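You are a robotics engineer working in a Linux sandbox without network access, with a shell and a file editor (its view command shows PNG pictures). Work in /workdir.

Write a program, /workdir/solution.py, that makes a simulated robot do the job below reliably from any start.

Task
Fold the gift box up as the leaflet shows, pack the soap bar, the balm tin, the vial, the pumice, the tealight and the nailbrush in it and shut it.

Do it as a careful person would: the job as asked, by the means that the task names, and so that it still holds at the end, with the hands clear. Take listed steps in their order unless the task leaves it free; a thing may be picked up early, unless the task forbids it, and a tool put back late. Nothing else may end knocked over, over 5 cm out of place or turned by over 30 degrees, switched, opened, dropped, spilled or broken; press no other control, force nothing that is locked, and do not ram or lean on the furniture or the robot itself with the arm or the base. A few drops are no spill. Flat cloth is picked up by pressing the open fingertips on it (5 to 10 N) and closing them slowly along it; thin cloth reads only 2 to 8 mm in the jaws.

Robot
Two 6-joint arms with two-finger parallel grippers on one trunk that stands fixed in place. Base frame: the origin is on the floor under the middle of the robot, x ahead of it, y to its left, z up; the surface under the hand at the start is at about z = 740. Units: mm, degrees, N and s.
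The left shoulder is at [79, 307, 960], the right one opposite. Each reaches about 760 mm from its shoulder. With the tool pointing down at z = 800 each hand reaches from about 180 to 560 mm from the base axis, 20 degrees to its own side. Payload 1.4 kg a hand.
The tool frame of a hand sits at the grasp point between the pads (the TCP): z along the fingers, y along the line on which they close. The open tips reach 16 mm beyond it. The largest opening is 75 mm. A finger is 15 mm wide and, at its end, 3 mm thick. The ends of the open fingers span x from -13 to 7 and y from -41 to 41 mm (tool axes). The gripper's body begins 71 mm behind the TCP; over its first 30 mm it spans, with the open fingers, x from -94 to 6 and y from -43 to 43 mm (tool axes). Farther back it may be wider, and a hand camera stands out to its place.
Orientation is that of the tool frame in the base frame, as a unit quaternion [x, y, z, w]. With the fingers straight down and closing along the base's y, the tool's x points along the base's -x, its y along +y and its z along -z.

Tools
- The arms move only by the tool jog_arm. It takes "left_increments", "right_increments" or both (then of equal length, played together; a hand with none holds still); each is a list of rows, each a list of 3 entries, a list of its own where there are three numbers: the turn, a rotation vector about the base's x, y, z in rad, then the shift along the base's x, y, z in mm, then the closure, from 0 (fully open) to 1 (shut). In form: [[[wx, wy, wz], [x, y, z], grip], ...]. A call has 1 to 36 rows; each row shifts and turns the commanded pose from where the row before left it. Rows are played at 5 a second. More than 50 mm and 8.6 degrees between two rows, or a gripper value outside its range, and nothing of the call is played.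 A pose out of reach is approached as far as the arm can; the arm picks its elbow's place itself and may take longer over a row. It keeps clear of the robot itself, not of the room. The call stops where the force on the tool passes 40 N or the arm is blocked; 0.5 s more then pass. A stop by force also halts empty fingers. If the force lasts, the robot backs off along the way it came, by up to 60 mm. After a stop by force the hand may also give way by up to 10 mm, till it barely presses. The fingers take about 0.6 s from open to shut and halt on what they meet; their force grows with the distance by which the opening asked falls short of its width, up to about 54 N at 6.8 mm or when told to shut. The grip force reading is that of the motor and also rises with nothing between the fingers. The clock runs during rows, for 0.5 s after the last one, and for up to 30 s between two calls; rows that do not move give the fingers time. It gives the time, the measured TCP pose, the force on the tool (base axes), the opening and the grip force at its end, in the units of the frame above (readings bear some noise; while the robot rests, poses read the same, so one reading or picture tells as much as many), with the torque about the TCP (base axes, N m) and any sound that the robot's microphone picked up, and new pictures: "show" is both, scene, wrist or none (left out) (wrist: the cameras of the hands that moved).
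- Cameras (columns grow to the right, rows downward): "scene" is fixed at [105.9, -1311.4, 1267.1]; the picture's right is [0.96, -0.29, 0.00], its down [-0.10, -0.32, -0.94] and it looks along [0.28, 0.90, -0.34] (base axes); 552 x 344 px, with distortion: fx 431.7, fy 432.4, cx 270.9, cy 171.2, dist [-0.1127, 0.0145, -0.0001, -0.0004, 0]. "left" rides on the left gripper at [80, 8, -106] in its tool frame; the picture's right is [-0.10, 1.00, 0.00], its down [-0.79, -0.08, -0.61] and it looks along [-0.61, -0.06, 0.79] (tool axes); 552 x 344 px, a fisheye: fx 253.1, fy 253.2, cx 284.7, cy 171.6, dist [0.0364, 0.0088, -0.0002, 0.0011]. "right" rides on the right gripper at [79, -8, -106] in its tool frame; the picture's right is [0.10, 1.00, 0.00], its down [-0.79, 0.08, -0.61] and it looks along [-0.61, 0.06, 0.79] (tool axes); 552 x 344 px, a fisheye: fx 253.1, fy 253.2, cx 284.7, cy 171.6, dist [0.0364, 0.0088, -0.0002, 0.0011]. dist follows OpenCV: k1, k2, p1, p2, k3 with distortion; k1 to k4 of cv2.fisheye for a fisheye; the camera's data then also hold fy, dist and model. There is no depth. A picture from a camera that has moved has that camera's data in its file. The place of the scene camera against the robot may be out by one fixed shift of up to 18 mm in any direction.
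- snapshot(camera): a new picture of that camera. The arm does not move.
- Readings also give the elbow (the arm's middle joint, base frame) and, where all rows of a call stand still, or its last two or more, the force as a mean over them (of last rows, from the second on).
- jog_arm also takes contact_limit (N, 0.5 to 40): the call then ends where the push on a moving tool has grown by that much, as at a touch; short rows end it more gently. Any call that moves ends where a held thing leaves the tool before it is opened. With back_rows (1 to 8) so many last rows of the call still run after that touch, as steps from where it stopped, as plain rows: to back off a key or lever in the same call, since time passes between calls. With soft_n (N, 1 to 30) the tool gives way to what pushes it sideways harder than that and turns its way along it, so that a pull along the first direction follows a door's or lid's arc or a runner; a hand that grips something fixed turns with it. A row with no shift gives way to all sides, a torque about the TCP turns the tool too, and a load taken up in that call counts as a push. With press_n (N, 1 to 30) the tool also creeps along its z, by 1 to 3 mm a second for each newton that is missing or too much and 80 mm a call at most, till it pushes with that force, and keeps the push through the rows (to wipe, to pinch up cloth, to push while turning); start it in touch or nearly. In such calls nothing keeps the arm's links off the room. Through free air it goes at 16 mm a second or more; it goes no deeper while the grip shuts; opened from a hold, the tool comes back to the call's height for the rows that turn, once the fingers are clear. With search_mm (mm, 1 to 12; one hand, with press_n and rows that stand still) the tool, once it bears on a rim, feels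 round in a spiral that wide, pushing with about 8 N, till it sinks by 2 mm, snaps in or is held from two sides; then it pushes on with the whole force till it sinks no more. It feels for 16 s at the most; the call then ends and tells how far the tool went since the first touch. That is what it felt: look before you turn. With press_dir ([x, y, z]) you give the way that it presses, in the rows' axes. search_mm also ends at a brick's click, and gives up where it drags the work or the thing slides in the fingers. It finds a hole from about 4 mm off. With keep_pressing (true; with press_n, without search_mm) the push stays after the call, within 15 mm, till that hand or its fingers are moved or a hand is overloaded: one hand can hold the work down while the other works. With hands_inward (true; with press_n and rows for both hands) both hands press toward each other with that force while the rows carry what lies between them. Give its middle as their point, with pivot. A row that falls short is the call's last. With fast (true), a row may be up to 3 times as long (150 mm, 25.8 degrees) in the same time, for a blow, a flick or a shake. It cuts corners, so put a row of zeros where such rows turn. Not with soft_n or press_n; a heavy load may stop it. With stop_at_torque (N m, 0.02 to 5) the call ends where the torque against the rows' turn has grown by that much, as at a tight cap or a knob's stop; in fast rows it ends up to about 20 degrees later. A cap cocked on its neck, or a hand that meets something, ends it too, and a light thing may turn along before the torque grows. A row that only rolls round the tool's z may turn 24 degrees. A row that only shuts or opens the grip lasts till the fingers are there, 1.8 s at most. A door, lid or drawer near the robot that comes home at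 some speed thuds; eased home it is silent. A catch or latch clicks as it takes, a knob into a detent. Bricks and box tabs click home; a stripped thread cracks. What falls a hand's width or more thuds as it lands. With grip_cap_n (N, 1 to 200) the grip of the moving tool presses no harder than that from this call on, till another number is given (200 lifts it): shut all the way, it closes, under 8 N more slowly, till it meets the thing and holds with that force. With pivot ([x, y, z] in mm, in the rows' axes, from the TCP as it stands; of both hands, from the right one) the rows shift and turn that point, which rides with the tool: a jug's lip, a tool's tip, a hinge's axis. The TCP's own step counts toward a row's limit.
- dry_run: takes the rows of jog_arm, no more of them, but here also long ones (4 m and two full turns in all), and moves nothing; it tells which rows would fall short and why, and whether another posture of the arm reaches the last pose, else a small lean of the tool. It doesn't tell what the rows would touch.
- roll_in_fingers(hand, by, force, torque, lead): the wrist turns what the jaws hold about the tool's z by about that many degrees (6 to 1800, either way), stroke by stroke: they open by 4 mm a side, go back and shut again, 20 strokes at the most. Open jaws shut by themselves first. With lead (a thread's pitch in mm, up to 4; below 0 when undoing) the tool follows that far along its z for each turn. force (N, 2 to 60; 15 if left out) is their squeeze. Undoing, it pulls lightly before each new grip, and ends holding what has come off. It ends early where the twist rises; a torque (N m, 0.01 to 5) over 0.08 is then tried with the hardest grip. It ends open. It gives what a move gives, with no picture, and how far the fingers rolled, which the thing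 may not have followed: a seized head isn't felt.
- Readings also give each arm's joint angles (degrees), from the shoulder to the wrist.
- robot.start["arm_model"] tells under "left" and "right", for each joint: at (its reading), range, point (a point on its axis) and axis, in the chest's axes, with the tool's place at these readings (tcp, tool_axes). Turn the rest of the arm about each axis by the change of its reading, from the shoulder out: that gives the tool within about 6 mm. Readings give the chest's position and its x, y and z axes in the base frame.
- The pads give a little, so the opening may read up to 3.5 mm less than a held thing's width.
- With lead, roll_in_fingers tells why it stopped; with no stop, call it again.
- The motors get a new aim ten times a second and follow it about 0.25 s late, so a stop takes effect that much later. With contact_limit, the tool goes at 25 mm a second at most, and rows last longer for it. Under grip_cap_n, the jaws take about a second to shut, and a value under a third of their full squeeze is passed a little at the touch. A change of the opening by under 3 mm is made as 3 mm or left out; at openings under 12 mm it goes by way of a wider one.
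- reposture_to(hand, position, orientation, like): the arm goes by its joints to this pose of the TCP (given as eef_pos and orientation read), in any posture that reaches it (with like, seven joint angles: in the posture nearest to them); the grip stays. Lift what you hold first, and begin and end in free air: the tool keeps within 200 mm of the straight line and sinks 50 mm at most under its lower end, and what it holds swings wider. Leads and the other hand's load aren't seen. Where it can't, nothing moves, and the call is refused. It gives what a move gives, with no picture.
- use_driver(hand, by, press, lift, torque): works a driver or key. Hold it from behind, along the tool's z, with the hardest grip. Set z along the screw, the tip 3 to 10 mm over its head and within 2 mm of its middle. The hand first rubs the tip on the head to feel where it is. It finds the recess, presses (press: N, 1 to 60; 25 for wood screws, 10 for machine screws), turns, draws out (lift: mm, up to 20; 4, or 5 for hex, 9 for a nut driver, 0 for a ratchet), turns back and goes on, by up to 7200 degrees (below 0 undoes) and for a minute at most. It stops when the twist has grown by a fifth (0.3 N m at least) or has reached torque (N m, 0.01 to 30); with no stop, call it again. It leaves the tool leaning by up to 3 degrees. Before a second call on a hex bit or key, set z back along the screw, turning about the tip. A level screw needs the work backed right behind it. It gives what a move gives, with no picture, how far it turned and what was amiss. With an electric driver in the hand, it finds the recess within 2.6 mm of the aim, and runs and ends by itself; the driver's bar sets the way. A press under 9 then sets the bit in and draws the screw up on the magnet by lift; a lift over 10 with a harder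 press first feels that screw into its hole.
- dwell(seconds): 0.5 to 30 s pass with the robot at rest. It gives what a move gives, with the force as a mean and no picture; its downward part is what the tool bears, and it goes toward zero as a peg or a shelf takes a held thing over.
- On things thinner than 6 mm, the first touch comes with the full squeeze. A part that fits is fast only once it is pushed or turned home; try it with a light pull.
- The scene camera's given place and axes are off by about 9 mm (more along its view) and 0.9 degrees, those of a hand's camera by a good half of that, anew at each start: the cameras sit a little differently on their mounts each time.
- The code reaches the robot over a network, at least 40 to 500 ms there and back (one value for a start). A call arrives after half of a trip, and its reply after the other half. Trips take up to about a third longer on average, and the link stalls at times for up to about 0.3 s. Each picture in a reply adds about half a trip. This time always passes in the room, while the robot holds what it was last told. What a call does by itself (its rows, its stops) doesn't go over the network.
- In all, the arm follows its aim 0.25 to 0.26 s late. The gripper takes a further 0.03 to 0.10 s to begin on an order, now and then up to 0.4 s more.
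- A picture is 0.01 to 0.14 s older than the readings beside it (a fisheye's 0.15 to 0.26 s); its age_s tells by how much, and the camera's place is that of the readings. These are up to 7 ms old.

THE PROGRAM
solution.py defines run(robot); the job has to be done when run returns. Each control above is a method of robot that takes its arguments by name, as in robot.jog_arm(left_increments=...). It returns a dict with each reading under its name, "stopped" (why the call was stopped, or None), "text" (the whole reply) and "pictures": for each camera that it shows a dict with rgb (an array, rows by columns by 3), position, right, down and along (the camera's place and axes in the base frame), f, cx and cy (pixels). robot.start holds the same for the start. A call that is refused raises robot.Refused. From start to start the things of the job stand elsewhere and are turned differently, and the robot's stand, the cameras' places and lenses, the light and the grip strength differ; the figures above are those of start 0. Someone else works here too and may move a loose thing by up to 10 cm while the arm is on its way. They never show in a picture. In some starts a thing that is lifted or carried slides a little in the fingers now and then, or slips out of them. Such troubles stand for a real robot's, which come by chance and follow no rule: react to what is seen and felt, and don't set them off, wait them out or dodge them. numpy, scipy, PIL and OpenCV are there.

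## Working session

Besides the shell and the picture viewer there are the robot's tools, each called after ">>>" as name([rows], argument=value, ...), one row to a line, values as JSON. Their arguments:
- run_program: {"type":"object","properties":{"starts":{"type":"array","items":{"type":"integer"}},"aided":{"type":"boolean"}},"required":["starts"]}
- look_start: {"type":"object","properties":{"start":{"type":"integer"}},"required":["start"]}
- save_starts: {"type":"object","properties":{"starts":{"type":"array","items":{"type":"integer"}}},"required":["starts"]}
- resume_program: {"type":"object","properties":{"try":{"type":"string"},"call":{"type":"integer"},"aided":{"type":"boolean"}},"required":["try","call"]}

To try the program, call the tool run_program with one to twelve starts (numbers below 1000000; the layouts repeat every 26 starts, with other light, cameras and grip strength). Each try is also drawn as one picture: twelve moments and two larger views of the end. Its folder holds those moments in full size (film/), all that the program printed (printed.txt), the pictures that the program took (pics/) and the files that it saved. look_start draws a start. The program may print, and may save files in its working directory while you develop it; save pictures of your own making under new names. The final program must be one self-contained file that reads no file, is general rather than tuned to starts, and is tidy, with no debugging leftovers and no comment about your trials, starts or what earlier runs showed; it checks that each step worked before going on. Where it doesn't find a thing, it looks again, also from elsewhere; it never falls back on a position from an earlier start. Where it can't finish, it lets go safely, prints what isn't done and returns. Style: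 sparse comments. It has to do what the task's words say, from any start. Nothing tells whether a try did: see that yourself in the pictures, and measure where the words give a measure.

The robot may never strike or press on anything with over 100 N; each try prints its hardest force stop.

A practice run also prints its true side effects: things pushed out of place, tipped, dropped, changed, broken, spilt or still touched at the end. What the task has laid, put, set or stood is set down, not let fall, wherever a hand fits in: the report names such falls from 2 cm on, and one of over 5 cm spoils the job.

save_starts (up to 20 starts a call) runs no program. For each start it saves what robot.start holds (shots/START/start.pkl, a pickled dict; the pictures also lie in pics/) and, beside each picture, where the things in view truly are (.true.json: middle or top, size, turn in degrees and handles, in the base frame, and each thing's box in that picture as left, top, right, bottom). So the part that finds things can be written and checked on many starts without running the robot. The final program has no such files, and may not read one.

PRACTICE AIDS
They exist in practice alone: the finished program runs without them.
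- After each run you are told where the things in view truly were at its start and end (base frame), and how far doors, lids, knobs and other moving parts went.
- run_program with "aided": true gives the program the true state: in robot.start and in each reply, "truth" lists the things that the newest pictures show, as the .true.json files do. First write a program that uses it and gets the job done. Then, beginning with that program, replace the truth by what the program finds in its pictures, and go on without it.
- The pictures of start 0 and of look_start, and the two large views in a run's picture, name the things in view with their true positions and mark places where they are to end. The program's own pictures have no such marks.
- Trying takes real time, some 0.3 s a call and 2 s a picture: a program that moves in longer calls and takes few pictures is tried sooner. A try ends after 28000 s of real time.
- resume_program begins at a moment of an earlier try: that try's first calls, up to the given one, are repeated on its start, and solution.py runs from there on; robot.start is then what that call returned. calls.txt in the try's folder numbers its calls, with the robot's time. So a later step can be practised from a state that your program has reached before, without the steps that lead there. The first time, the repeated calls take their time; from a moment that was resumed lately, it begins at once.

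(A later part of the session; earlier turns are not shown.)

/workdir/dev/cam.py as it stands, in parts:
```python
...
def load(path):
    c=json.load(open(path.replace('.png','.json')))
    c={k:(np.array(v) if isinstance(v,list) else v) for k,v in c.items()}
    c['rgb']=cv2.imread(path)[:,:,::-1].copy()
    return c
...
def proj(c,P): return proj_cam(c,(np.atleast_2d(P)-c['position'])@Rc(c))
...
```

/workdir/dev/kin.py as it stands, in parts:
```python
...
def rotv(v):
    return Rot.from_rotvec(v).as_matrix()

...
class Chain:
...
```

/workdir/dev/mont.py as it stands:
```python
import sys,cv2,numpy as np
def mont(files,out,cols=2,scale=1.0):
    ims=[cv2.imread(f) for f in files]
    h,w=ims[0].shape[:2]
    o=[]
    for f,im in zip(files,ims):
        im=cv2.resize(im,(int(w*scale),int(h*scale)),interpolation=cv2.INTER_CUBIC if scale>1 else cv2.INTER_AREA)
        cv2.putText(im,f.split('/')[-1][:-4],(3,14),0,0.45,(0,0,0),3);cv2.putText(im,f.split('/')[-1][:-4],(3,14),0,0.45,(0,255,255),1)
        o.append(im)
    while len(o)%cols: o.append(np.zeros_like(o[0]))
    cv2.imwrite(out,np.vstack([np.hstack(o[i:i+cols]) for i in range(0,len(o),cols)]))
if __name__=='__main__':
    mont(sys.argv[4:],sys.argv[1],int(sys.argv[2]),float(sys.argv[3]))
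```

View /workdir/tmp/m.png

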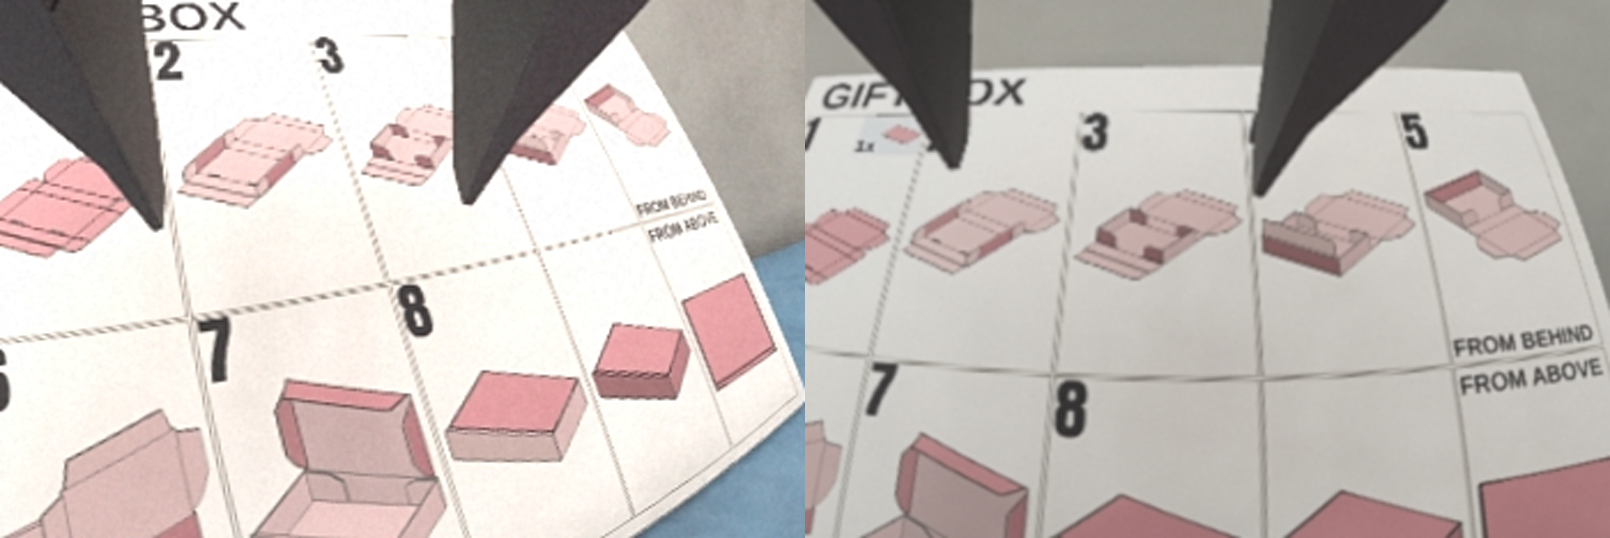

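```bash
cd /workdir; cat > dev/truth.py <<'E'
import json,numpy as np
def things(i):
    T={}
    for c in ['scene','left','right']:
        for t in json.load(open(f'/workdir/shots/{i}/pics/000_{c}.true.json'))['things']:
            T[t['name']]=t
    return T
def boxpose(T):
    b=T['gift box']; a=np.radians(b['yaw']+90)
    ax=[]
    for n,t in T.items():
        if 'axis' in t:
            d=np.arctan2(t['axis'][1],t['axis'][0])-a
            ax.append((d+np.pi/4)%(np.pi/2)-np.pi/4)
    if ax: a+=np.mean(ax)
    return np.array(b['centre'][:2]),a
E
python3 - <<'E'
import sys; sys.path.insert(0,'/workdir/dev')
from truth import *
from collections import defaultdict
np.set_printoptions(precision=1,suppress=True)
D=defaultdict(list)
for i in range(26):
    T=things(i); c,a=boxpose(T)
    R=np.array([[np.cos(a),np.sin(a)],[-np.sin(a),np.cos(a)]])
    for n,t in T.items():
        if n.startswith('gift box '):
            for k in ('centre','pivot','top'):
                if k in t: D[n,k].append(np.r_[R@(np.array(t[k][:2])-c),t[k][2]])
            for h in t.get('handles',[]): D[n,'handle'].append(np.r_[R@(np.array(h[:2])-c),h[2]])
        if n=='leaflet': print(i,t, R@(np.array(t['centre'][:2])-c))
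for k in sorted(D): print(k,len(D[k]),np.mean(D[k],0),np.std(D[k],0))
E
python3 -c "import scipy,cv2,numpy;print(scipy.__version__,cv2.__version__,numpy.__version__)"; pip list 2>/dev/null | head -30; which gcc
```

```text
('gift box back wall', 'centre') 10 [101.3  -0.  741. ] [0.4 0.6 0. ]
('gift box back wall', 'pivot') 10 [ 76.6   0.1 741. ] [0.4 0.6 0. ]
('gift box front wall', 'centre') 19 [-101.3   -0.   741. ] [0.3 0.5 0. ]
('gift box front wall', 'pivot') 19 [-76.6   0.  741. ] [0.5 0.4 0. ]
('gift box inner wall', 'centre') 19 [-156.6   -0.1  741. ] [0.4 0.5 0. ]
('gift box inner wall', 'handle') 19 [-172.9   -0.1  741. ] [0.4 0.7 0. ]
('gift box inner wall', 'pivot') 19 [-132.4   -0.   741. ] [0.4 0.6 0. ]
('gift box inside', 'top') 26 [  1.7   0.  743. ] [0.5 0.4 0. ]
('gift box left back ear', 'centre') 13 [100.7 131.  741. ] [0.6 0.5 0. ]
('gift box left back ear', 'handle') 13 [121.6 121.2 741. ] [0.5 0.6 0. ]
('gift box left back ear', 'pivot') 13 [ 73.1 131.7 741. ] [0.6 0.5 0. ]
('gift box left front ear', 'centre') 19 [-102.6  130.9  741. ] [0.5 0.4 0. ]
('gift box left front ear', 'handle') 19 [-125.5  121.   741. ] [0.4 0.5 0. ]
('gift box left front ear', 'pivot') 19 [-73.3 131.7 741. ] [0.5 0.5 0. ]
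('gift box left lid wing', 'centre') 3 [200.3 120.2 741. ] [0.7 0.9 0. ]
('gift box left lid wing', 'handle') 3 [211.4 134.8 741. ] [0.8 0.7 0. ]
('gift box left lid wing', 'pivot') 3 [197.3 101.5 741. ] [0.7 0.5 0. ]
('gift box left side', 'centre') 18 [ -0.1 131.2 741. ] [0.5 0.4 0. ]
('gift box left side', 'pivot') 18 [ -0.2 106.4 741. ] [0.4 0.4 0. ]
('gift box right back ear', 'centre') 10 [ 100.7 -131.   741. ] [0.4 0.5 0. ]
('gift box right back ear', 'handle') 10 [ 121.7 -126.5  741. ] [0.4 0.5 0. ]
('gift box right back ear', 'pivot') 10 [  73.2 -131.6  741. ] [0.4 0.4 0. ]
('gift box right front ear', 'centre') 14 [-102.4 -131.1  741. ] [0.6 0.6 0. ]
('gift box right front ear', 'handle') 14 [-125.2 -126.8  741. ] [0.6 0.6 0. ]
('gift box right front ear', 'pivot') 14 [ -73.1 -131.9  741. ] [0.6 0.4 0. ]
('gift box right lid wing', 'centre') 1 [ 200.3 -121.   741. ] [0. 0. 0.]
('gift box right lid wing', 'handle') 1 [ 211.8 -134.8  741. ] [0. 0. 0.]
('gift box right lid wing', 'pivot') 1 [ 196.9 -102.3  741. ] [0. 0. 0.]
('gift box right side', 'centre') 14 [   0.  -131.2  741. ] [0.5 0.4 0. ]
('gift box right side', 'pivot') 14 [  -0.  -106.4  741. ] [0.6 0.3 0. ]
('gift box wall top', 'centre') 19 [-129.2   -0.1  741. ] [0.3 0.5 0. ]
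('gift box wall top', 'pivot') 19 [-125.7   -0.1  741. ] [0.5 0.6 0. ]
1.16.1 4.12.0 2.3.5which: no gcc in (/usr/local/sbin:/usr/local/bin:/usr/sbin:/usr/bin:/sbin:/bin)
```

```bash
cd /workdir; cat >> dev/cam.py <<'E'
def boxview(c,ctr,a,u0,u1,v0,v1,z,s):
    us=np.arange(u0,u1,s); vs=np.arange(v1,v0,-s)
    V,U=np.meshgrid(vs,us,indexing='ij')
    X=ctr[0]+np.cos(a)*U-np.sin(a)*V; Y=ctr[1]+np.sin(a)*U+np.cos(a)*V
    uv=proj(c,np.c_[X.ravel(),Y.ravel(),np.full(X.size,z)]).reshape(*X.shape,2).astype(np.float32)
    return cv2.remap(c['rgb'],uv[...,0],uv[...,1],cv2.INTER_CUBIC)
E
python3 - <<'E'
import sys; sys.path.insert(0,'/workdir/dev')
from cam import *; from truth import *
acc=[]
for i in (1,16):
    c=load(f'shots/{i}/pics/000_scene.png'); ctr,a=boxpose(things(i))
    acc.append(boxview(c,ctr,a,-220,340,-190,190,742,0.7))
c=load(f'shots/0/pics/000_right.png'); ctr,a=boxpose(things(0))
acc.append(boxview(c,ctr,a,-220,340,-190,190,742,0.7))
c=load(f'runs/003_start0/pics/001_right.png')
acc.append(boxview(c,ctr,a,-220,340,-190,190,742,0.7))
cv2.imwrite('tmp/m.png',np.vstack([np.hstack(acc[:2]),np.hstack(acc[2:])])[:,:,::-1])
E
```

```text
(no output)
```

View /workdir/tmp/m.png

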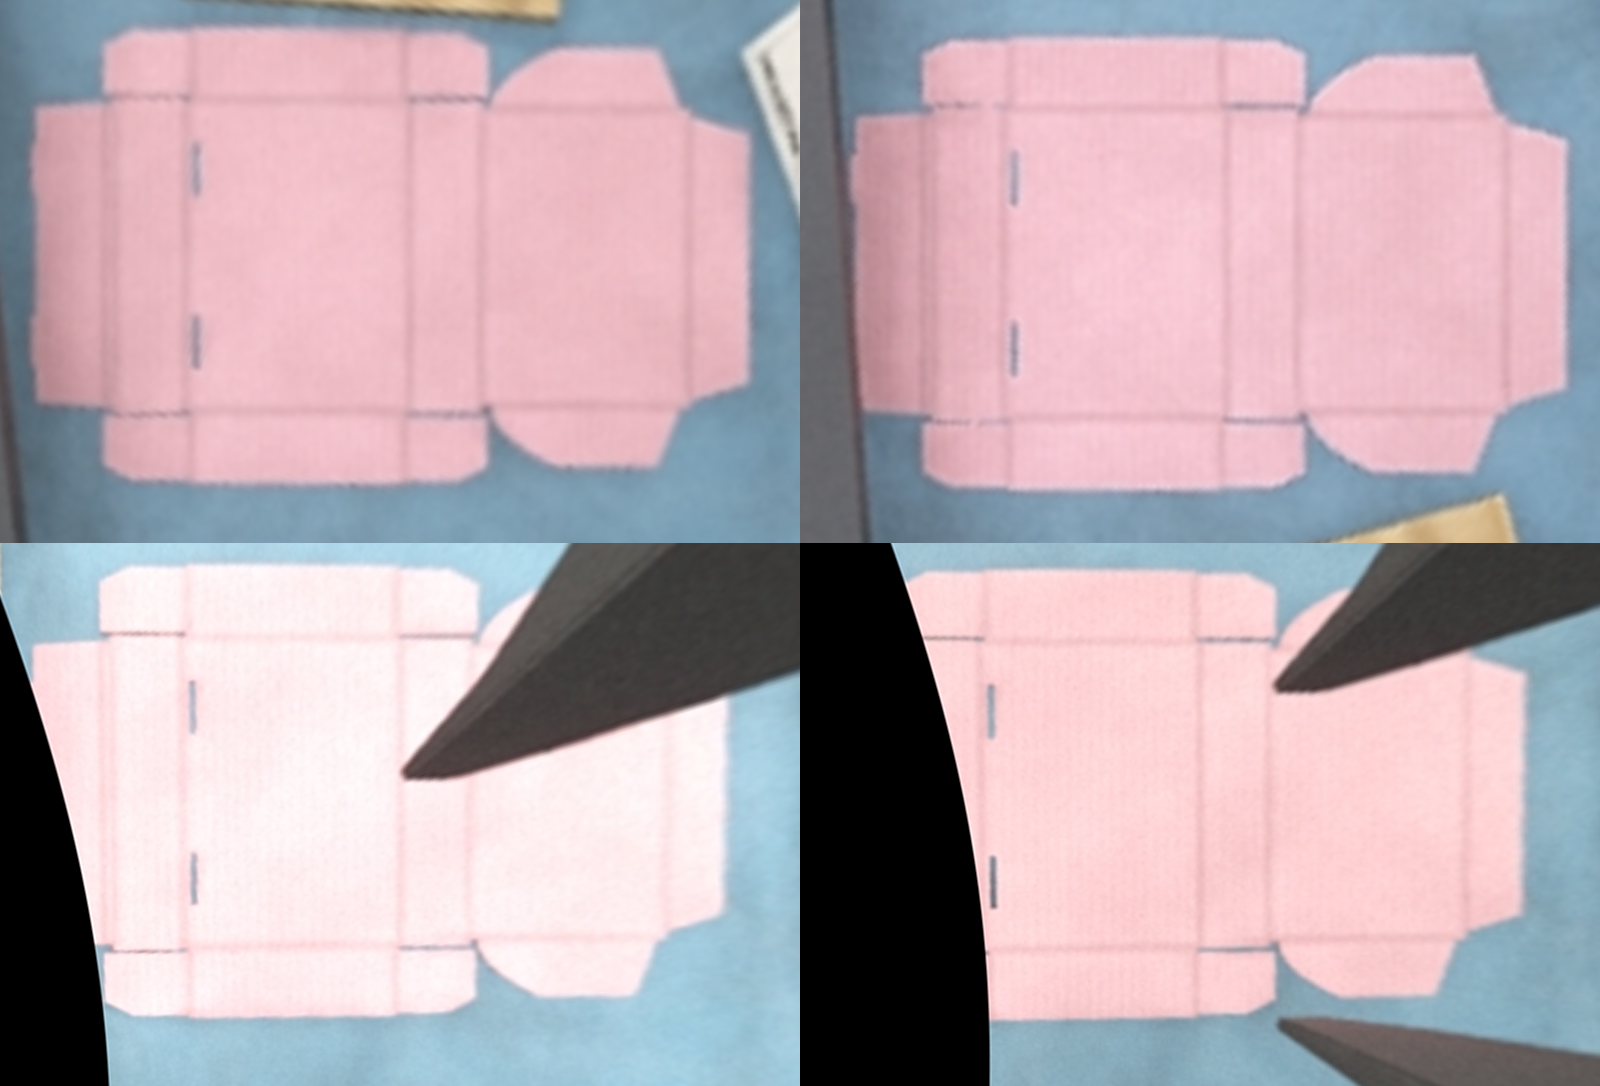

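```bash
cd /workdir; cat > dev/rig.py <<'E'
import numpy as np, pickle
from kin import *
np.set_printoptions(precision=1,suppress=True,linewidth=170)
DOWN=np.diag([-1.,1,-1])
def Rz(a): return rotv([0,0,np.radians(a)])
def Ry(a): return rotv([0,np.radians(a),0])
def Rx(a): return rotv([np.radians(a),0,0])
class Rig:
    def __init__(s,robot):
        s.robot=robot; s.r=robot.start; s.log=[]
        s.cmd={h:s.pose(h) for h in('left','right')}
        s.grip={'left':0,'right':0}
    def pose(s,h): return np.array(s.r[h+'_eef_pos']),Rot.from_quat(s.r[h+'_orientation']).as_matrix()
    def jog(s,**kw):
        r=s.robot.jog_arm(**kw); s.r=r
        s.log.append((kw,r)); return r
    def rows(s,h,p,R,g,step=30,rot=7):
        p0,R0=s.cmd[h]
        w=Rot.from_matrix(R@R0.T).as_rotvec(); d=np.array(p,float)-p0
        n=int(max(np.ceil(np.linalg.norm(d)/step),np.ceil(np.degrees(np.linalg.norm(w))/rot),1))
        s.cmd[h]=(np.array(p,float),R)
        return [[list(w/n),list(d/n),g]]*n
    def go(s,h,p,R=None,g=None,step=30,rest=3,**kw):
        if R is None: R=s.cmd[h][1]
        if g is None: g=s.grip[h]
        s.grip[h]=g
        rows=s.rows(h,p,R,g,step)+[[[0,0,0],[0,0,0],g]]*rest
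        return s.jog(**{h+'_increments':rows},**kw)
    def err(s,h):
        p,R=s.pose(h); return np.r_[p-s.cmd[h][0],np.degrees(Rot.from_matrix(R@s.cmd[h][1].T).as_rotvec())]
    def save(s): pickle.dump(s.log,open('log.pkl','wb'))
E
cat > solution.py <<'E'
import sys; sys.path.insert(0,'/workdir/dev')
from rig import *
def run(robot):
    g=Rig(robot); h='right'
    def rep(t): print(t,'t',g.r['time'],'err',g.err(h),'F',g.r[h+'_contact_force'],g.r['stopped'])
    g.go(h,[390,-120,850],Rz(20)@Ry(-10)@DOWN,rest=0); rep('move')
    for i in range(4): g.go(h,g.cmd[h][0],rest=1); rep('hold')
    for d in ([1,0,0],[1,0,0],[2,0,0],[4,0,0],[-2,0,0],[-2,0,0],[-4,0,0],[0,2,0],[0,2,0],[0,-4,0],[0,0,2],[0,0,2],[0,0,2],[0,0,-2],[0,0,-2],[0,0,-2],[0,0,-20],[0,0,20],[20,0,0],[-20,0,0]):
        g.go(h,g.cmd[h][0]+d,rest=1); rep(str(d))
    g.go(h,[390,-120,775],g=1); rep('low')
    for i in range(14):
        g.go(h,g.cmd[h][0]+[0,0,-3],rest=2); rep('down %.0f'%g.cmd[h][0][2])
    for i in range(2): g.go(h,g.cmd[h][0],rest=4); rep('hold')
    for i in range(7):
        g.go(h,g.cmd[h][0]+[0,0,6],rest=2); rep('up %.0f'%g.cmd[h][0][2])
    print(g.r['text'])
    g.save()
E
```

```text
(no output)
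```

>>> run_program(starts=[0])

```text
start 0: the program ran to its end; ended at 60 s after 49 calls; force stops 0; side effects: none; picture: runs/005_start0/film.png
truly, at the start (base frame, mm): gift box middle [391.0, -101.0, 741.0], turned -90.0 degrees; soap bar middle [638.0, 149.0, 757.0], turned 87.0 degrees; gift box inside top [393.0, -101.0, 743.0], turned -90.0 degrees; balm tin middle [553.0, 159.0, 757.0], turned 73.0 degrees; vial middle [469.0, 170.0, 757.0], turned 80.0 degrees; pumice middle [527.0, -402.0, 757.0], turned -39.0 degrees; tealight middle [483.0, -475.0, 756.0], turned -31.0 degrees; nailbrush middle [439.0, -548.0, 757.0], turned -25.0 degrees; gift box right front ear middle [288.0, -231.0, 741.0], turned to -0.0 degrees (shut 90.0, open 0.0); gift box right side middle [390.0, -232.0, 741.0], turned to 0.0 degrees (shut 90.0, open 0.0); yellow t-shirt middle [542.0, 431.0, 773.0], its own corners (two of the hem, then the upper outer ends) [[557.0, 475.0, 741.0], [561.0, 420.0, 741.0], [561.0, 332.0, 741.0], [491.0, 476.0, 741.0]], the middle of its top edge [540.0, 401.0, 797.0], 19% lying open; gift box front wall middle [290.0, -100.0, 741.0], turned to -0.0 degrees (shut 90.0, open 0.0); gift box wall top middle [262.0, -100.0, 741.0], turned to -0.0 degrees (shut 90.0, open 0.0); gift box inner wall middle [235.0, -99.0, 741.0], turned to -0.0 degrees (shut 90.0, open 0.0); gift box right back ear middle [491.0, -232.0, 741.0], turned to 0.0 degrees (shut 90.0, open 0.0); gift box back wall middle [492.0, -101.0, 741.0], turned to -0.0 degrees (shut 90.0, open 0.0)
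truly, at the end (base frame, mm): gift box middle [391.0, -101.0, 741.0], turned -90.0 degrees; soap bar middle [638.0, 149.0, 757.0], turned 87.0 degrees; gift box inside top [393.0, -101.0, 743.0], turned -90.0 degrees; balm tin middle [553.0, 159.0, 757.0], turned 73.0 degrees; vial middle [469.0, 170.0, 757.0], turned 80.0 degrees; pumice middle [527.0, -402.0, 757.0], turned -39.0 degrees; tealight middle [483.0, -475.0, 756.0], turned -31.0 degrees; nailbrush middle [439.0, -548.0, 757.0], turned -25.0 degrees; gift box front wall middle [290.0, -100.0, 742.0], turned to 0.0 degrees (shut 90.0, open 0.0); gift box back wall middle [492.0, -101.0, 742.0], turned to 0.0 degrees (shut 90.0, open 0.0); gift box right side middle [390.0, -232.0, 742.0], turned to 0.0 degrees (shut 90.0, open 0.0); gift box wall top middle [262.0, -100.0, 742.0], turned to -0.0 degrees (shut 90.0, open 0.0); gift box right front ear middle [288.0, -231.0, 742.0], turned to 0.0 degrees (shut 90.0, open 0.0); gift box right back ear middle [491.0, -232.0, 742.0], turned to 0.0 degrees (shut 90.0, open 0.0); gift box left side middle [392.0, 31.0, 742.0], turned to 0.0 degrees (shut 90.0, open 0.0); gift box inner wall middle [235.0, -99.0, 742.0], turned to -0.0 degrees (shut 90.0, open 0.0)
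truly, parts that move: gift box right front ear turns from 90 (shut) to 0 (open) degrees: -0 at the start, -0 to -0 on the way, 0 at the end; gift box right side turns from 90 (shut) to 0 (open) degrees: 0 at the start, 0 to 0 on the way, 0 at the end; gift box front wall turns from 90 (shut) to 0 (open) degrees: -0 at the start, -0 to -0 on the way, 0 at the end; gift box wall top turns from 90 (shut) to 0 (open) degrees: -0 at the start, -0 to -0 on the way, -0 at the end; gift box inner wall turns from 90 (shut) to 0 (open) degrees: -0 at the start, -0 to -0 on the way, -0 at the end; gift box right back ear turns from 90 (shut) to 0 (open) degrees: 0 at the start, 0 to 0 on the way, 0 at the end; gift box back wall turns from 90 (shut) to 0 (open) degrees: -0 at the start, -0 to -0 on the way, 0 at the end; gift box left side turns from 90 (shut) to 0 (open) degrees: 0 at the start, 0 to 0 on the way, 0 at the end
.3 -0.3  0.3] F [0.7, -0.4, 0.8] None
down 766 t 33.8 err [ 1.2 -0.8  2.7  0.3 -0.3  0.3] F [0.1, 0.0, 0.6] None
down 763 t 35.1 err [ 0.4 -0.3  2.4  0.3 -0.3  0.3] F [-0.2, -1.3, -0.3] None
down 760 t 36.4 err [ 0.3 -0.2  3.1  0.3 -0.3  0.3] F [0.3, 0.7, 0.5] None
down 757 t 37.6 err [ 0.1 -0.7  2.4  0.1 -0.2  0.2] F [-0.2, -0.1, 1.4] None
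down 754 t 38.9 err [ 0.2 -0.8  5.2  0.1 -0.2  0.2] F [-0.3, -0.5, 2.2] None
down 751 t 40.2 err [ 0.  -0.5  8.   0.1 -0.2  0.2] F [-1.3, -0.8, 4.5] None
down 748 t 41.5 err [-0.1 -0.4 10.9  0.1 -0.2  0.2] F [-1.0, -1.0, 6.3] None
down 745 t 42.7 err [ 0.  -0.5 13.6  0.1 -0.2  0.2] F [-1.6, -0.8, 7.6] None
down 742 t 44.0 err [-0.1 -0.4 16.4  0.1 -0.2  0.2] F [-1.3, -1.4, 8.0] None
down 739 t 45.3 err [-0.1 -0.4 19.2  0.1 -0.2  0.2] F [-2.5, -1.4, 10.6] None
down 736 t 46.6 err [-0.3 -0.3 22.1  0.1 -0.2  0.2] F [-2.7, -2.6, 12.3] None
down 733 t 47.9 err [-0.2 -0.3 24.9  0.1 -0.2  0.2] F [-4.8, -3.3, 14.0] None
hold t 49.5 err [-0.2 -0.3 24.9  0.1 -0.2  0.2] F [-5.1, -2.6, 15.4] None
hold t 51.2 err [-0.2 -0.3 24.9  0.1 -0.2  0.3] F [-3.9, -2.8, 14.6] None
up 739 t 52.5 err [-0.2 -0.3 19.3 -0.  -0.1  0.2] F [-3.7, -1.6, 10.7] None
up 745 t 53.7 err [-0.2 -0.1 13.6 -0.  -0.1  0.2] F [-2.2, -1.4, 8.3] None
up 751 t 55.1 err [-0.1 -0.1  8.   0.1 -0.2  0.3] F [-0.1, -0.7, 5.3] None
up 757 t 56.4 err [ 0.  -0.2  2.4  0.1 -0.2  0.3] F [1.0, 0.1, 1.5] None
up 763 t 57.6 err [-1.1 -1.2 -2.7 -0.2  0.2  0.2] F [-1.5, -0.8, -0.2] None
up 769 t 58.9 err [-2.6 -1.8 -4.6 -0.2  0.4  0.2] F [-0.3, -0.7, -1.5] None
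up 775 t 60.2 err [-2.5 -1.1 -3.9 -0.2  0.3  0.2] F [-0.3, 0.0, -1.0] None
time: 60.2
left_eef_pos: [298.1, 400.1, 950.6]
left_orientation: [-0.001, 1.0, 0.004, -0.004]
left_contact_force: [-0.7, -0.2, 0.6]
left_mean force: [0.16, 0.08, -0.13]
left_wrist_torque: [0.01, 0.0, -0.02]
left_grip_width: 75.0
left_finger_force: 0.0
left_joint angles: [-19.2, 6.6, 0.0, 104.4, 69.3, 90.6, -19.1]
left_elbow: [108.0, 316.9, 1221.8]
right_eef_pos: [387.5, -121.1, 771.1]
right_orientation: [-0.175, 0.981, 0.014, 0.083]
right_contact_force: [-0.3, 0.0, -1.0]
right_mean force: [0.21, 0.04, -2.01]
right_wrist_torque: [0.04, -0.04, 0.06]
right_grip_width: 0.0
right_finger_force: 42.0
right_joint angles: [28.3, 36.8, 0.0, 105.1, 28.6, 91.4, 8.0]
right_elbow: [217.0, -214.9, 1171.1]
right joints allow a turn about the tool's z of: [110.0, -130.0]
chest position: [0.0, -0.1, 960.1]
chest axes: [[1.0, 0.0, 0.0], [0.0, 1.0, 0.0], [0.0, 0.0, 1.0]]
```

```bash
cd /workdir; head -29 runs/005_start0/printed.txt | cut -c1-110
```

```text
move t 2.1 err [-0.2 -1.1  3.   0.1  0.4 -0.5] F [-4.4, -2.0, 0.4] None
hold t 3.2 err [-0.7 -0.4  3.1 -0.   0.3 -0.4] F [-1.4, -0.5, -0.6] None
hold t 4.3 err [-0.7 -0.4  3.1 -0.   0.3 -0.4] F [-1.2, -1.1, 0.7] None
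hold t 5.4 err [-0.7 -0.4  3.1 -0.   0.3 -0.4] F [-0.4, -1.1, 0.4] None
hold t 6.4 err [-0.6 -0.4  3.1 -0.   0.2 -0.4] F [-0.6, -1.4, 0.1] None
[1, 0, 0] t 7.5 err [-0.9 -0.4  3.3 -0.   0.2 -0.4] F [-1.4, -1.4, 0.3] None
[1, 0, 0] t 8.6 err [-0.6  0.   3.3  0.1  0.1 -0.3] F [-1.4, -0.6, -0.2] None
[2, 0, 0] t 9.6 err [-1.   0.3  2.  -0.   0.2 -0.2] F [-1.8, -0.4, 0.4] None
[4, 0, 0] t 10.7 err [ 0.9  0.8  1.7  0.1 -0.  -0.1] F [-1.2, -0.6, 0.4] None
[-2, 0, 0] t 11.8 err [ 2.1  0.5  1.5  0.1 -0.  -0.1] F [4.9, 2.9, -0.9] None
[-2, 0, 0] t 12.8 err [ 0.1 -0.5 -1.7 -0.2  0.5 -0. ] F [0.9, 0.1, -0.4] None
[-4, 0, 0] t 14.1 err [-0.3 -1.2 -2.3 -0.3  0.6  0.1] F [1.3, 1.0, -1.1] None
[0, 2, 0] t 15.2 err [-0.6 -2.  -2.5 -0.3  0.6  0.1] F [0.1, -0.3, -0.7] None
[0, 2, 0] t 16.3 err [-1.3 -1.3 -1.9 -0.1  0.7  0.1] F [-0.5, -0.6, -0.5] None
[0, -4, 0] t 17.4 err [-0.5  1.5 -1.9 -0.1  0.5  0. ] F [1.0, 1.5, -0.4] None
[0, 0, 2] t 18.5 err [-0.3  1.3 -2.8 -0.1  0.6 -0.1] F [2.2, 1.0, 0.4] None
[0, 0, 2] t 19.6 err [-0.6  1.  -3.  -0.1  0.3 -0.1] F [1.4, 0.6, -0.7] None
[0, 0, 2] t 20.6 err [-1.9  0.3 -3.4 -0.1  0.7 -0.1] F [1.1, 0.2, -0.7] None
[0, 0, -2] t 21.7 err [-2.   0.6 -1.5 -0.1  0.7 -0. ] F [1.1, -0.6, 0.3] None
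[0, 0, -2] t 22.8 err [-0.6  0.6  0.1 -0.1  0.4 -0.1] F [1.4, 1.0, 0.4] None
[0, 0, -2] t 23.9 err [-0.8  0.7  0.1  0.1  0.2 -0.1] F [0.1, 1.4, 0.5] None
[0, 0, -20] t 24.9 err [ 0.6  0.1  1.9  0.2  0.  -0.1] F [-1.4, 0.0, 0.5] None
[0, 0, 20] t 26.0 err [-1.7 -1.4 -5.4 -0.3  0.9 -0.1] F [-0.9, 0.5, -1.2] None
[20, 0, 0] t 27.1 err [ 2.  -0.5  1.5  0.2 -0.3 -0.2] F [-1.3, -0.8, -0.1] None
[-20, 0, 0] t 28.1 err [ 0.5 -3.8 -2.7 -0.4  0.8  0.1] F [1.7, -0.5, -0.9] None
low t 30.0 err [ 1.1 -2.   2.2  0.3 -0.3  0.3] F [0.2, -0.2, -0.1] None
down 772 t 31.3 err [ 0.6 -1.5  2.9  0.3 -0.3  0.3] F [-0.5, -0.7, 0.4] None
down 769 t 32.5 err [ 0.9 -0.9  2.5  0.3 -0.3  0.3] F [0.7, -0.4, 0.8] None
down 766 t 33.8 err [ 1.2 -0.8  2.7  0.3 -0.3  0.3] F [0.1, 0.0, 0.6] None
```

```bash
cd /workdir; cat >> dev/rig.py <<'E'
    def chain(s,h):
        if not hasattr(s,'ch'):
            import pickle
            st=s.robot.start
            am=st.get('arm_model')
            s.ch={k:Chain(am[k],np.array(st['chest position'])) for k in('left','right')}
        return s.ch[h]
    def q(s,h): return np.radians(s.r[h+'_joint angles'])[[0,1,3,4,5,6]]
    def jrows(s,h,q1,g):
        c=s.chain(h); q0,_,_=c.ik(*s.cmd[h],s.q(h))
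        n=max(1,int(np.ceil(np.abs(q1-q0).max()/np.radians(5))))
        rows=[]
        for t in np.arange(1,n+1)/n:
            p,R,_,_=c.fk(q0+(q1-q0)*t); rows+=s.rows(h,p,R,g,45,8)
        return rows
    def play(s,rows,**kw):
        n=max(len(v) for v in rows.values())
        rows={h:v+[[[0,0,0],[0,0,0],v[-1][2]]]*(n-len(v)) for h,v in rows.items()}
        for i in range(0,n,36):
            r=s.jog(**{h+'_increments':v[i:i+36] for h,v in rows.items()},**(kw if i+36>=n else {}))
        return r
E
cat > solution.py <<'E'
import sys; sys.path.insert(0,'/workdir/dev')
from rig import *
from cam import *
def run(robot):
    g=Rig(robot); rng=np.random.default_rng(1)
    b=[t for t in robot.start['truth'] if t['name']=='gift box'][0]
    ctr=np.array(b['centre'])
    for h,sg in(('right',-1),('left',1)):
        c=g.chain(h); k=0
        qh=g.q(h)
        pic=robot.start['pictures'][h]; p,R=g.pose(h) if h=='left' else g.pose(h)
        co=R.T@(pic['position']-p); al=R.T@pic['along']
        while k<26:
            p=ctr+[rng.uniform(-110,200),sg*rng.uniform(-130,190),rng.uniform(70,160)]
            t=rng.normal(size=2)*22
            R=rotv(np.radians([t[0],t[1],0]))@Rz(-sg*30+rng.uniform(-120,120))@DOWN
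            q,e,m=c.ik(p,R,np.radians([30*(1),30,80,50,90,0]))
            if e>0.5 or m.min()<6 or np.hypot(*t)>45: continue
            cp=p+R@co; d=R@(al+[0.35,0,0.2]); hit=cp+d*(742-cp[2])/d[2]
            if d[2]>-0.5 or np.linalg.norm(hit[:2]-ctr[:2]-[40,0])>90 or cp[0]<220: continue
            gr=0 if k%4 else 1
            rows=g.jrows(h,q,gr)+[[[0,0,0],[0,0,0],gr]]*3
            r=g.play({h:rows},show='wrist'); k+=1
            if r['stopped']: print(r['stopped'])
        qh[0]=np.radians(-15)
        g.play({h:g.jrows(h,qh,0)})
    g.save()
E
```

```text
(no output)
```

>>> run_program(starts=[1], aided=true)

```text
start 1: the program ran to its end; ended at 276 s after 59 calls; force stops 0; side effects: none; picture: runs/006_start1/film.png
truly, at the start (base frame, mm): gift box middle [362.0, -56.0, 741.0], turned -97.0 degrees; soap bar middle [357.0, 182.0, 757.0], turned -96.0 degrees; gift box inside top [364.0, -56.0, 743.0], turned -97.0 degrees; balm tin middle [440.0, 167.0, 757.0], turned -110.0 degrees; vial middle [524.0, 151.0, 757.0], turned -103.0 degrees; pumice middle [339.0, -346.0, 757.0], turned 59.0 degrees; tealight middle [418.0, -379.0, 756.0], turned 67.0 degrees; nailbrush middle [496.0, -413.0, 757.0], turned 73.0 degrees; yellow t-shirt middle [492.0, 481.0, 773.0], its own corners (two of the hem, then the upper outer ends) [[507.0, 525.0, 741.0], [512.0, 470.0, 741.0], [511.0, 382.0, 741.0], [441.0, 526.0, 741.0]], the middle of its top edge [490.0, 451.0, 797.0], 19% lying open; muslin middle [504.0, -653.0, 754.0], its own corners [[494.0, -583.0, 741.0], [440.0, -628.0, 741.0], [534.0, -691.0, 767.0], [579.0, -621.0, 741.0]], 22% lying open; brush board middle [418.0, -379.0, 744.0], turned 67.0 degrees; soap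 board middle [440.0, 167.0, 744.0], turned -100.0 degrees; gift box left front ear middle [276.0, 86.0, 741.0], turned to -0.0 degrees (shut 90.0, open 0.0); gift box left side middle [378.0, 74.0, 741.0], turned to 0.0 degrees (shut 90.0, open 0.0)
truly, at the end (base frame, mm): gift box middle [362.0, -56.0, 741.0], turned -97.0 degrees; soap bar middle [357.0, 182.0, 757.0], turned -96.0 degrees; gift box inside top [364.0, -56.0, 743.0], turned -97.0 degrees; balm tin middle [440.0, 167.0, 757.0], turned -110.0 degrees; vial middle [524.0, 151.0, 757.0], turned -103.0 degrees; pumice middle [339.0, -346.0, 757.0], turned 59.0 degrees; tealight middle [418.0, -379.0, 756.0], turned 67.0 degrees; nailbrush middle [496.0, -413.0, 757.0], turned 73.0 degrees; brush board middle [418.0, -379.0, 744.0], turned 67.0 degrees; yellow t-shirt middle [492.0, 481.0, 773.0], its own corners (two of the hem, then the upper outer ends) [[507.0, 525.0, 741.0], [512.0, 470.0, 741.0], [511.0, 382.0, 741.0], [441.0, 526.0, 741.0]], the middle of its top edge [490.0, 451.0, 797.0], 19% lying open; gift box right back ear middle [447.0, -198.0, 741.0], turned to 0.0 degrees (shut 90.0, open 0.0); muslin middle [504.0, -653.0, 754.0], its own corners [[494.0, -583.0, 741.0], [440.0, -628.0, 741.0], [534.0, -691.0, 767.0], [579.0, -621.0, 741.0]], 22% lying open; gift box right side middle [347.0, -186.0, 741.0], turned to 0.0 degrees (shut 90.0, open 0.0); soap board middle [440.0, 167.0, 744.0], turned -100.0 degrees; gift box right lid wing middle [547.0, -199.0, 741.0], turned to 0.0 degrees (shut 90.0, open 0.0); gift box right front ear middle [245.0, -174.0, 741.0], turned to -0.0 degrees (shut 90.0, open 0.0)
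truly, parts that move: gift box left front ear turns from 90 (shut) to 0 (open) degrees: -0 at the start, -0 to -0 on the way, -0 at the end; gift box left side turns from 90 (shut) to 0 (open) degrees: 0 at the start, 0 to 0 on the way, 0 at the end; gift box back wall turns from 90 (shut) to 0 (open) degrees: -0 at the start, -0 to -0 on the way, -0 at the end; gift box front wall turns from 90 (shut) to 0 (open) degrees: -0 at the start, -0 to -0 on the way, -0 at the end; gift box left back ear turns from 90 (shut) to 0 (open) degrees: 0 at the start, 0 to 0 on the way, 0 at the end; gift box wall top turns from 90 (shut) to 0 (open) degrees: -0 at the start, -0 to -0 on the way, -0 at the end; gift box right side turns from 90 (shut) to 0 (open) degrees: 0 at the start, 0 to 0 on the way, 0 at the end; gift box inner wall turns from 90 (shut) to 0 (open) degrees: -0 at the start, -0 to -0 on the way, -0 at the end
```

```bash
cd /workdir; f=$(ls runs/006_start1/pics/*.png | tail -n +4 | awk 'NR%3==0' | head -16); python3 dev/mont.py tmp/m.png 4 0.72 $f; ls -la runs/006_start1/ | head -12; stat -c '%y %n' runs/006_start1/solution.py runs/006_start1/film.png
```

```text
total 30920
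drwxr-xr-x 4 agent agent     4096 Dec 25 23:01 .
drwxr-xr-x 6 agent agent     4096 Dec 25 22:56 ..
-rw-r--r-- 1 agent agent     1089 Jan  1  1970 calls.txt
drwxr-xr-x 2 agent agent     4096 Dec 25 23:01 film
-rw-r--r-- 1 agent agent  1562854 Jan  1  1970 film.png
-rw-r--r-- 1 agent agent 30071378 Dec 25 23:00 log.pkl
drwxr-xr-x 2 agent agent     4096 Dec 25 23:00 pics
-rw-r--r-- 1 agent agent        0 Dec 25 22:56 printed.txt
-rw-r--r-- 1 agent agent     1252 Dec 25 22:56 solution.py
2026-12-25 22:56:28.062670813 +0000 runs/006_start1/solution.py
1970-01-01 00:00:00.000000000 +0000 runs/006_start1/film.png
```

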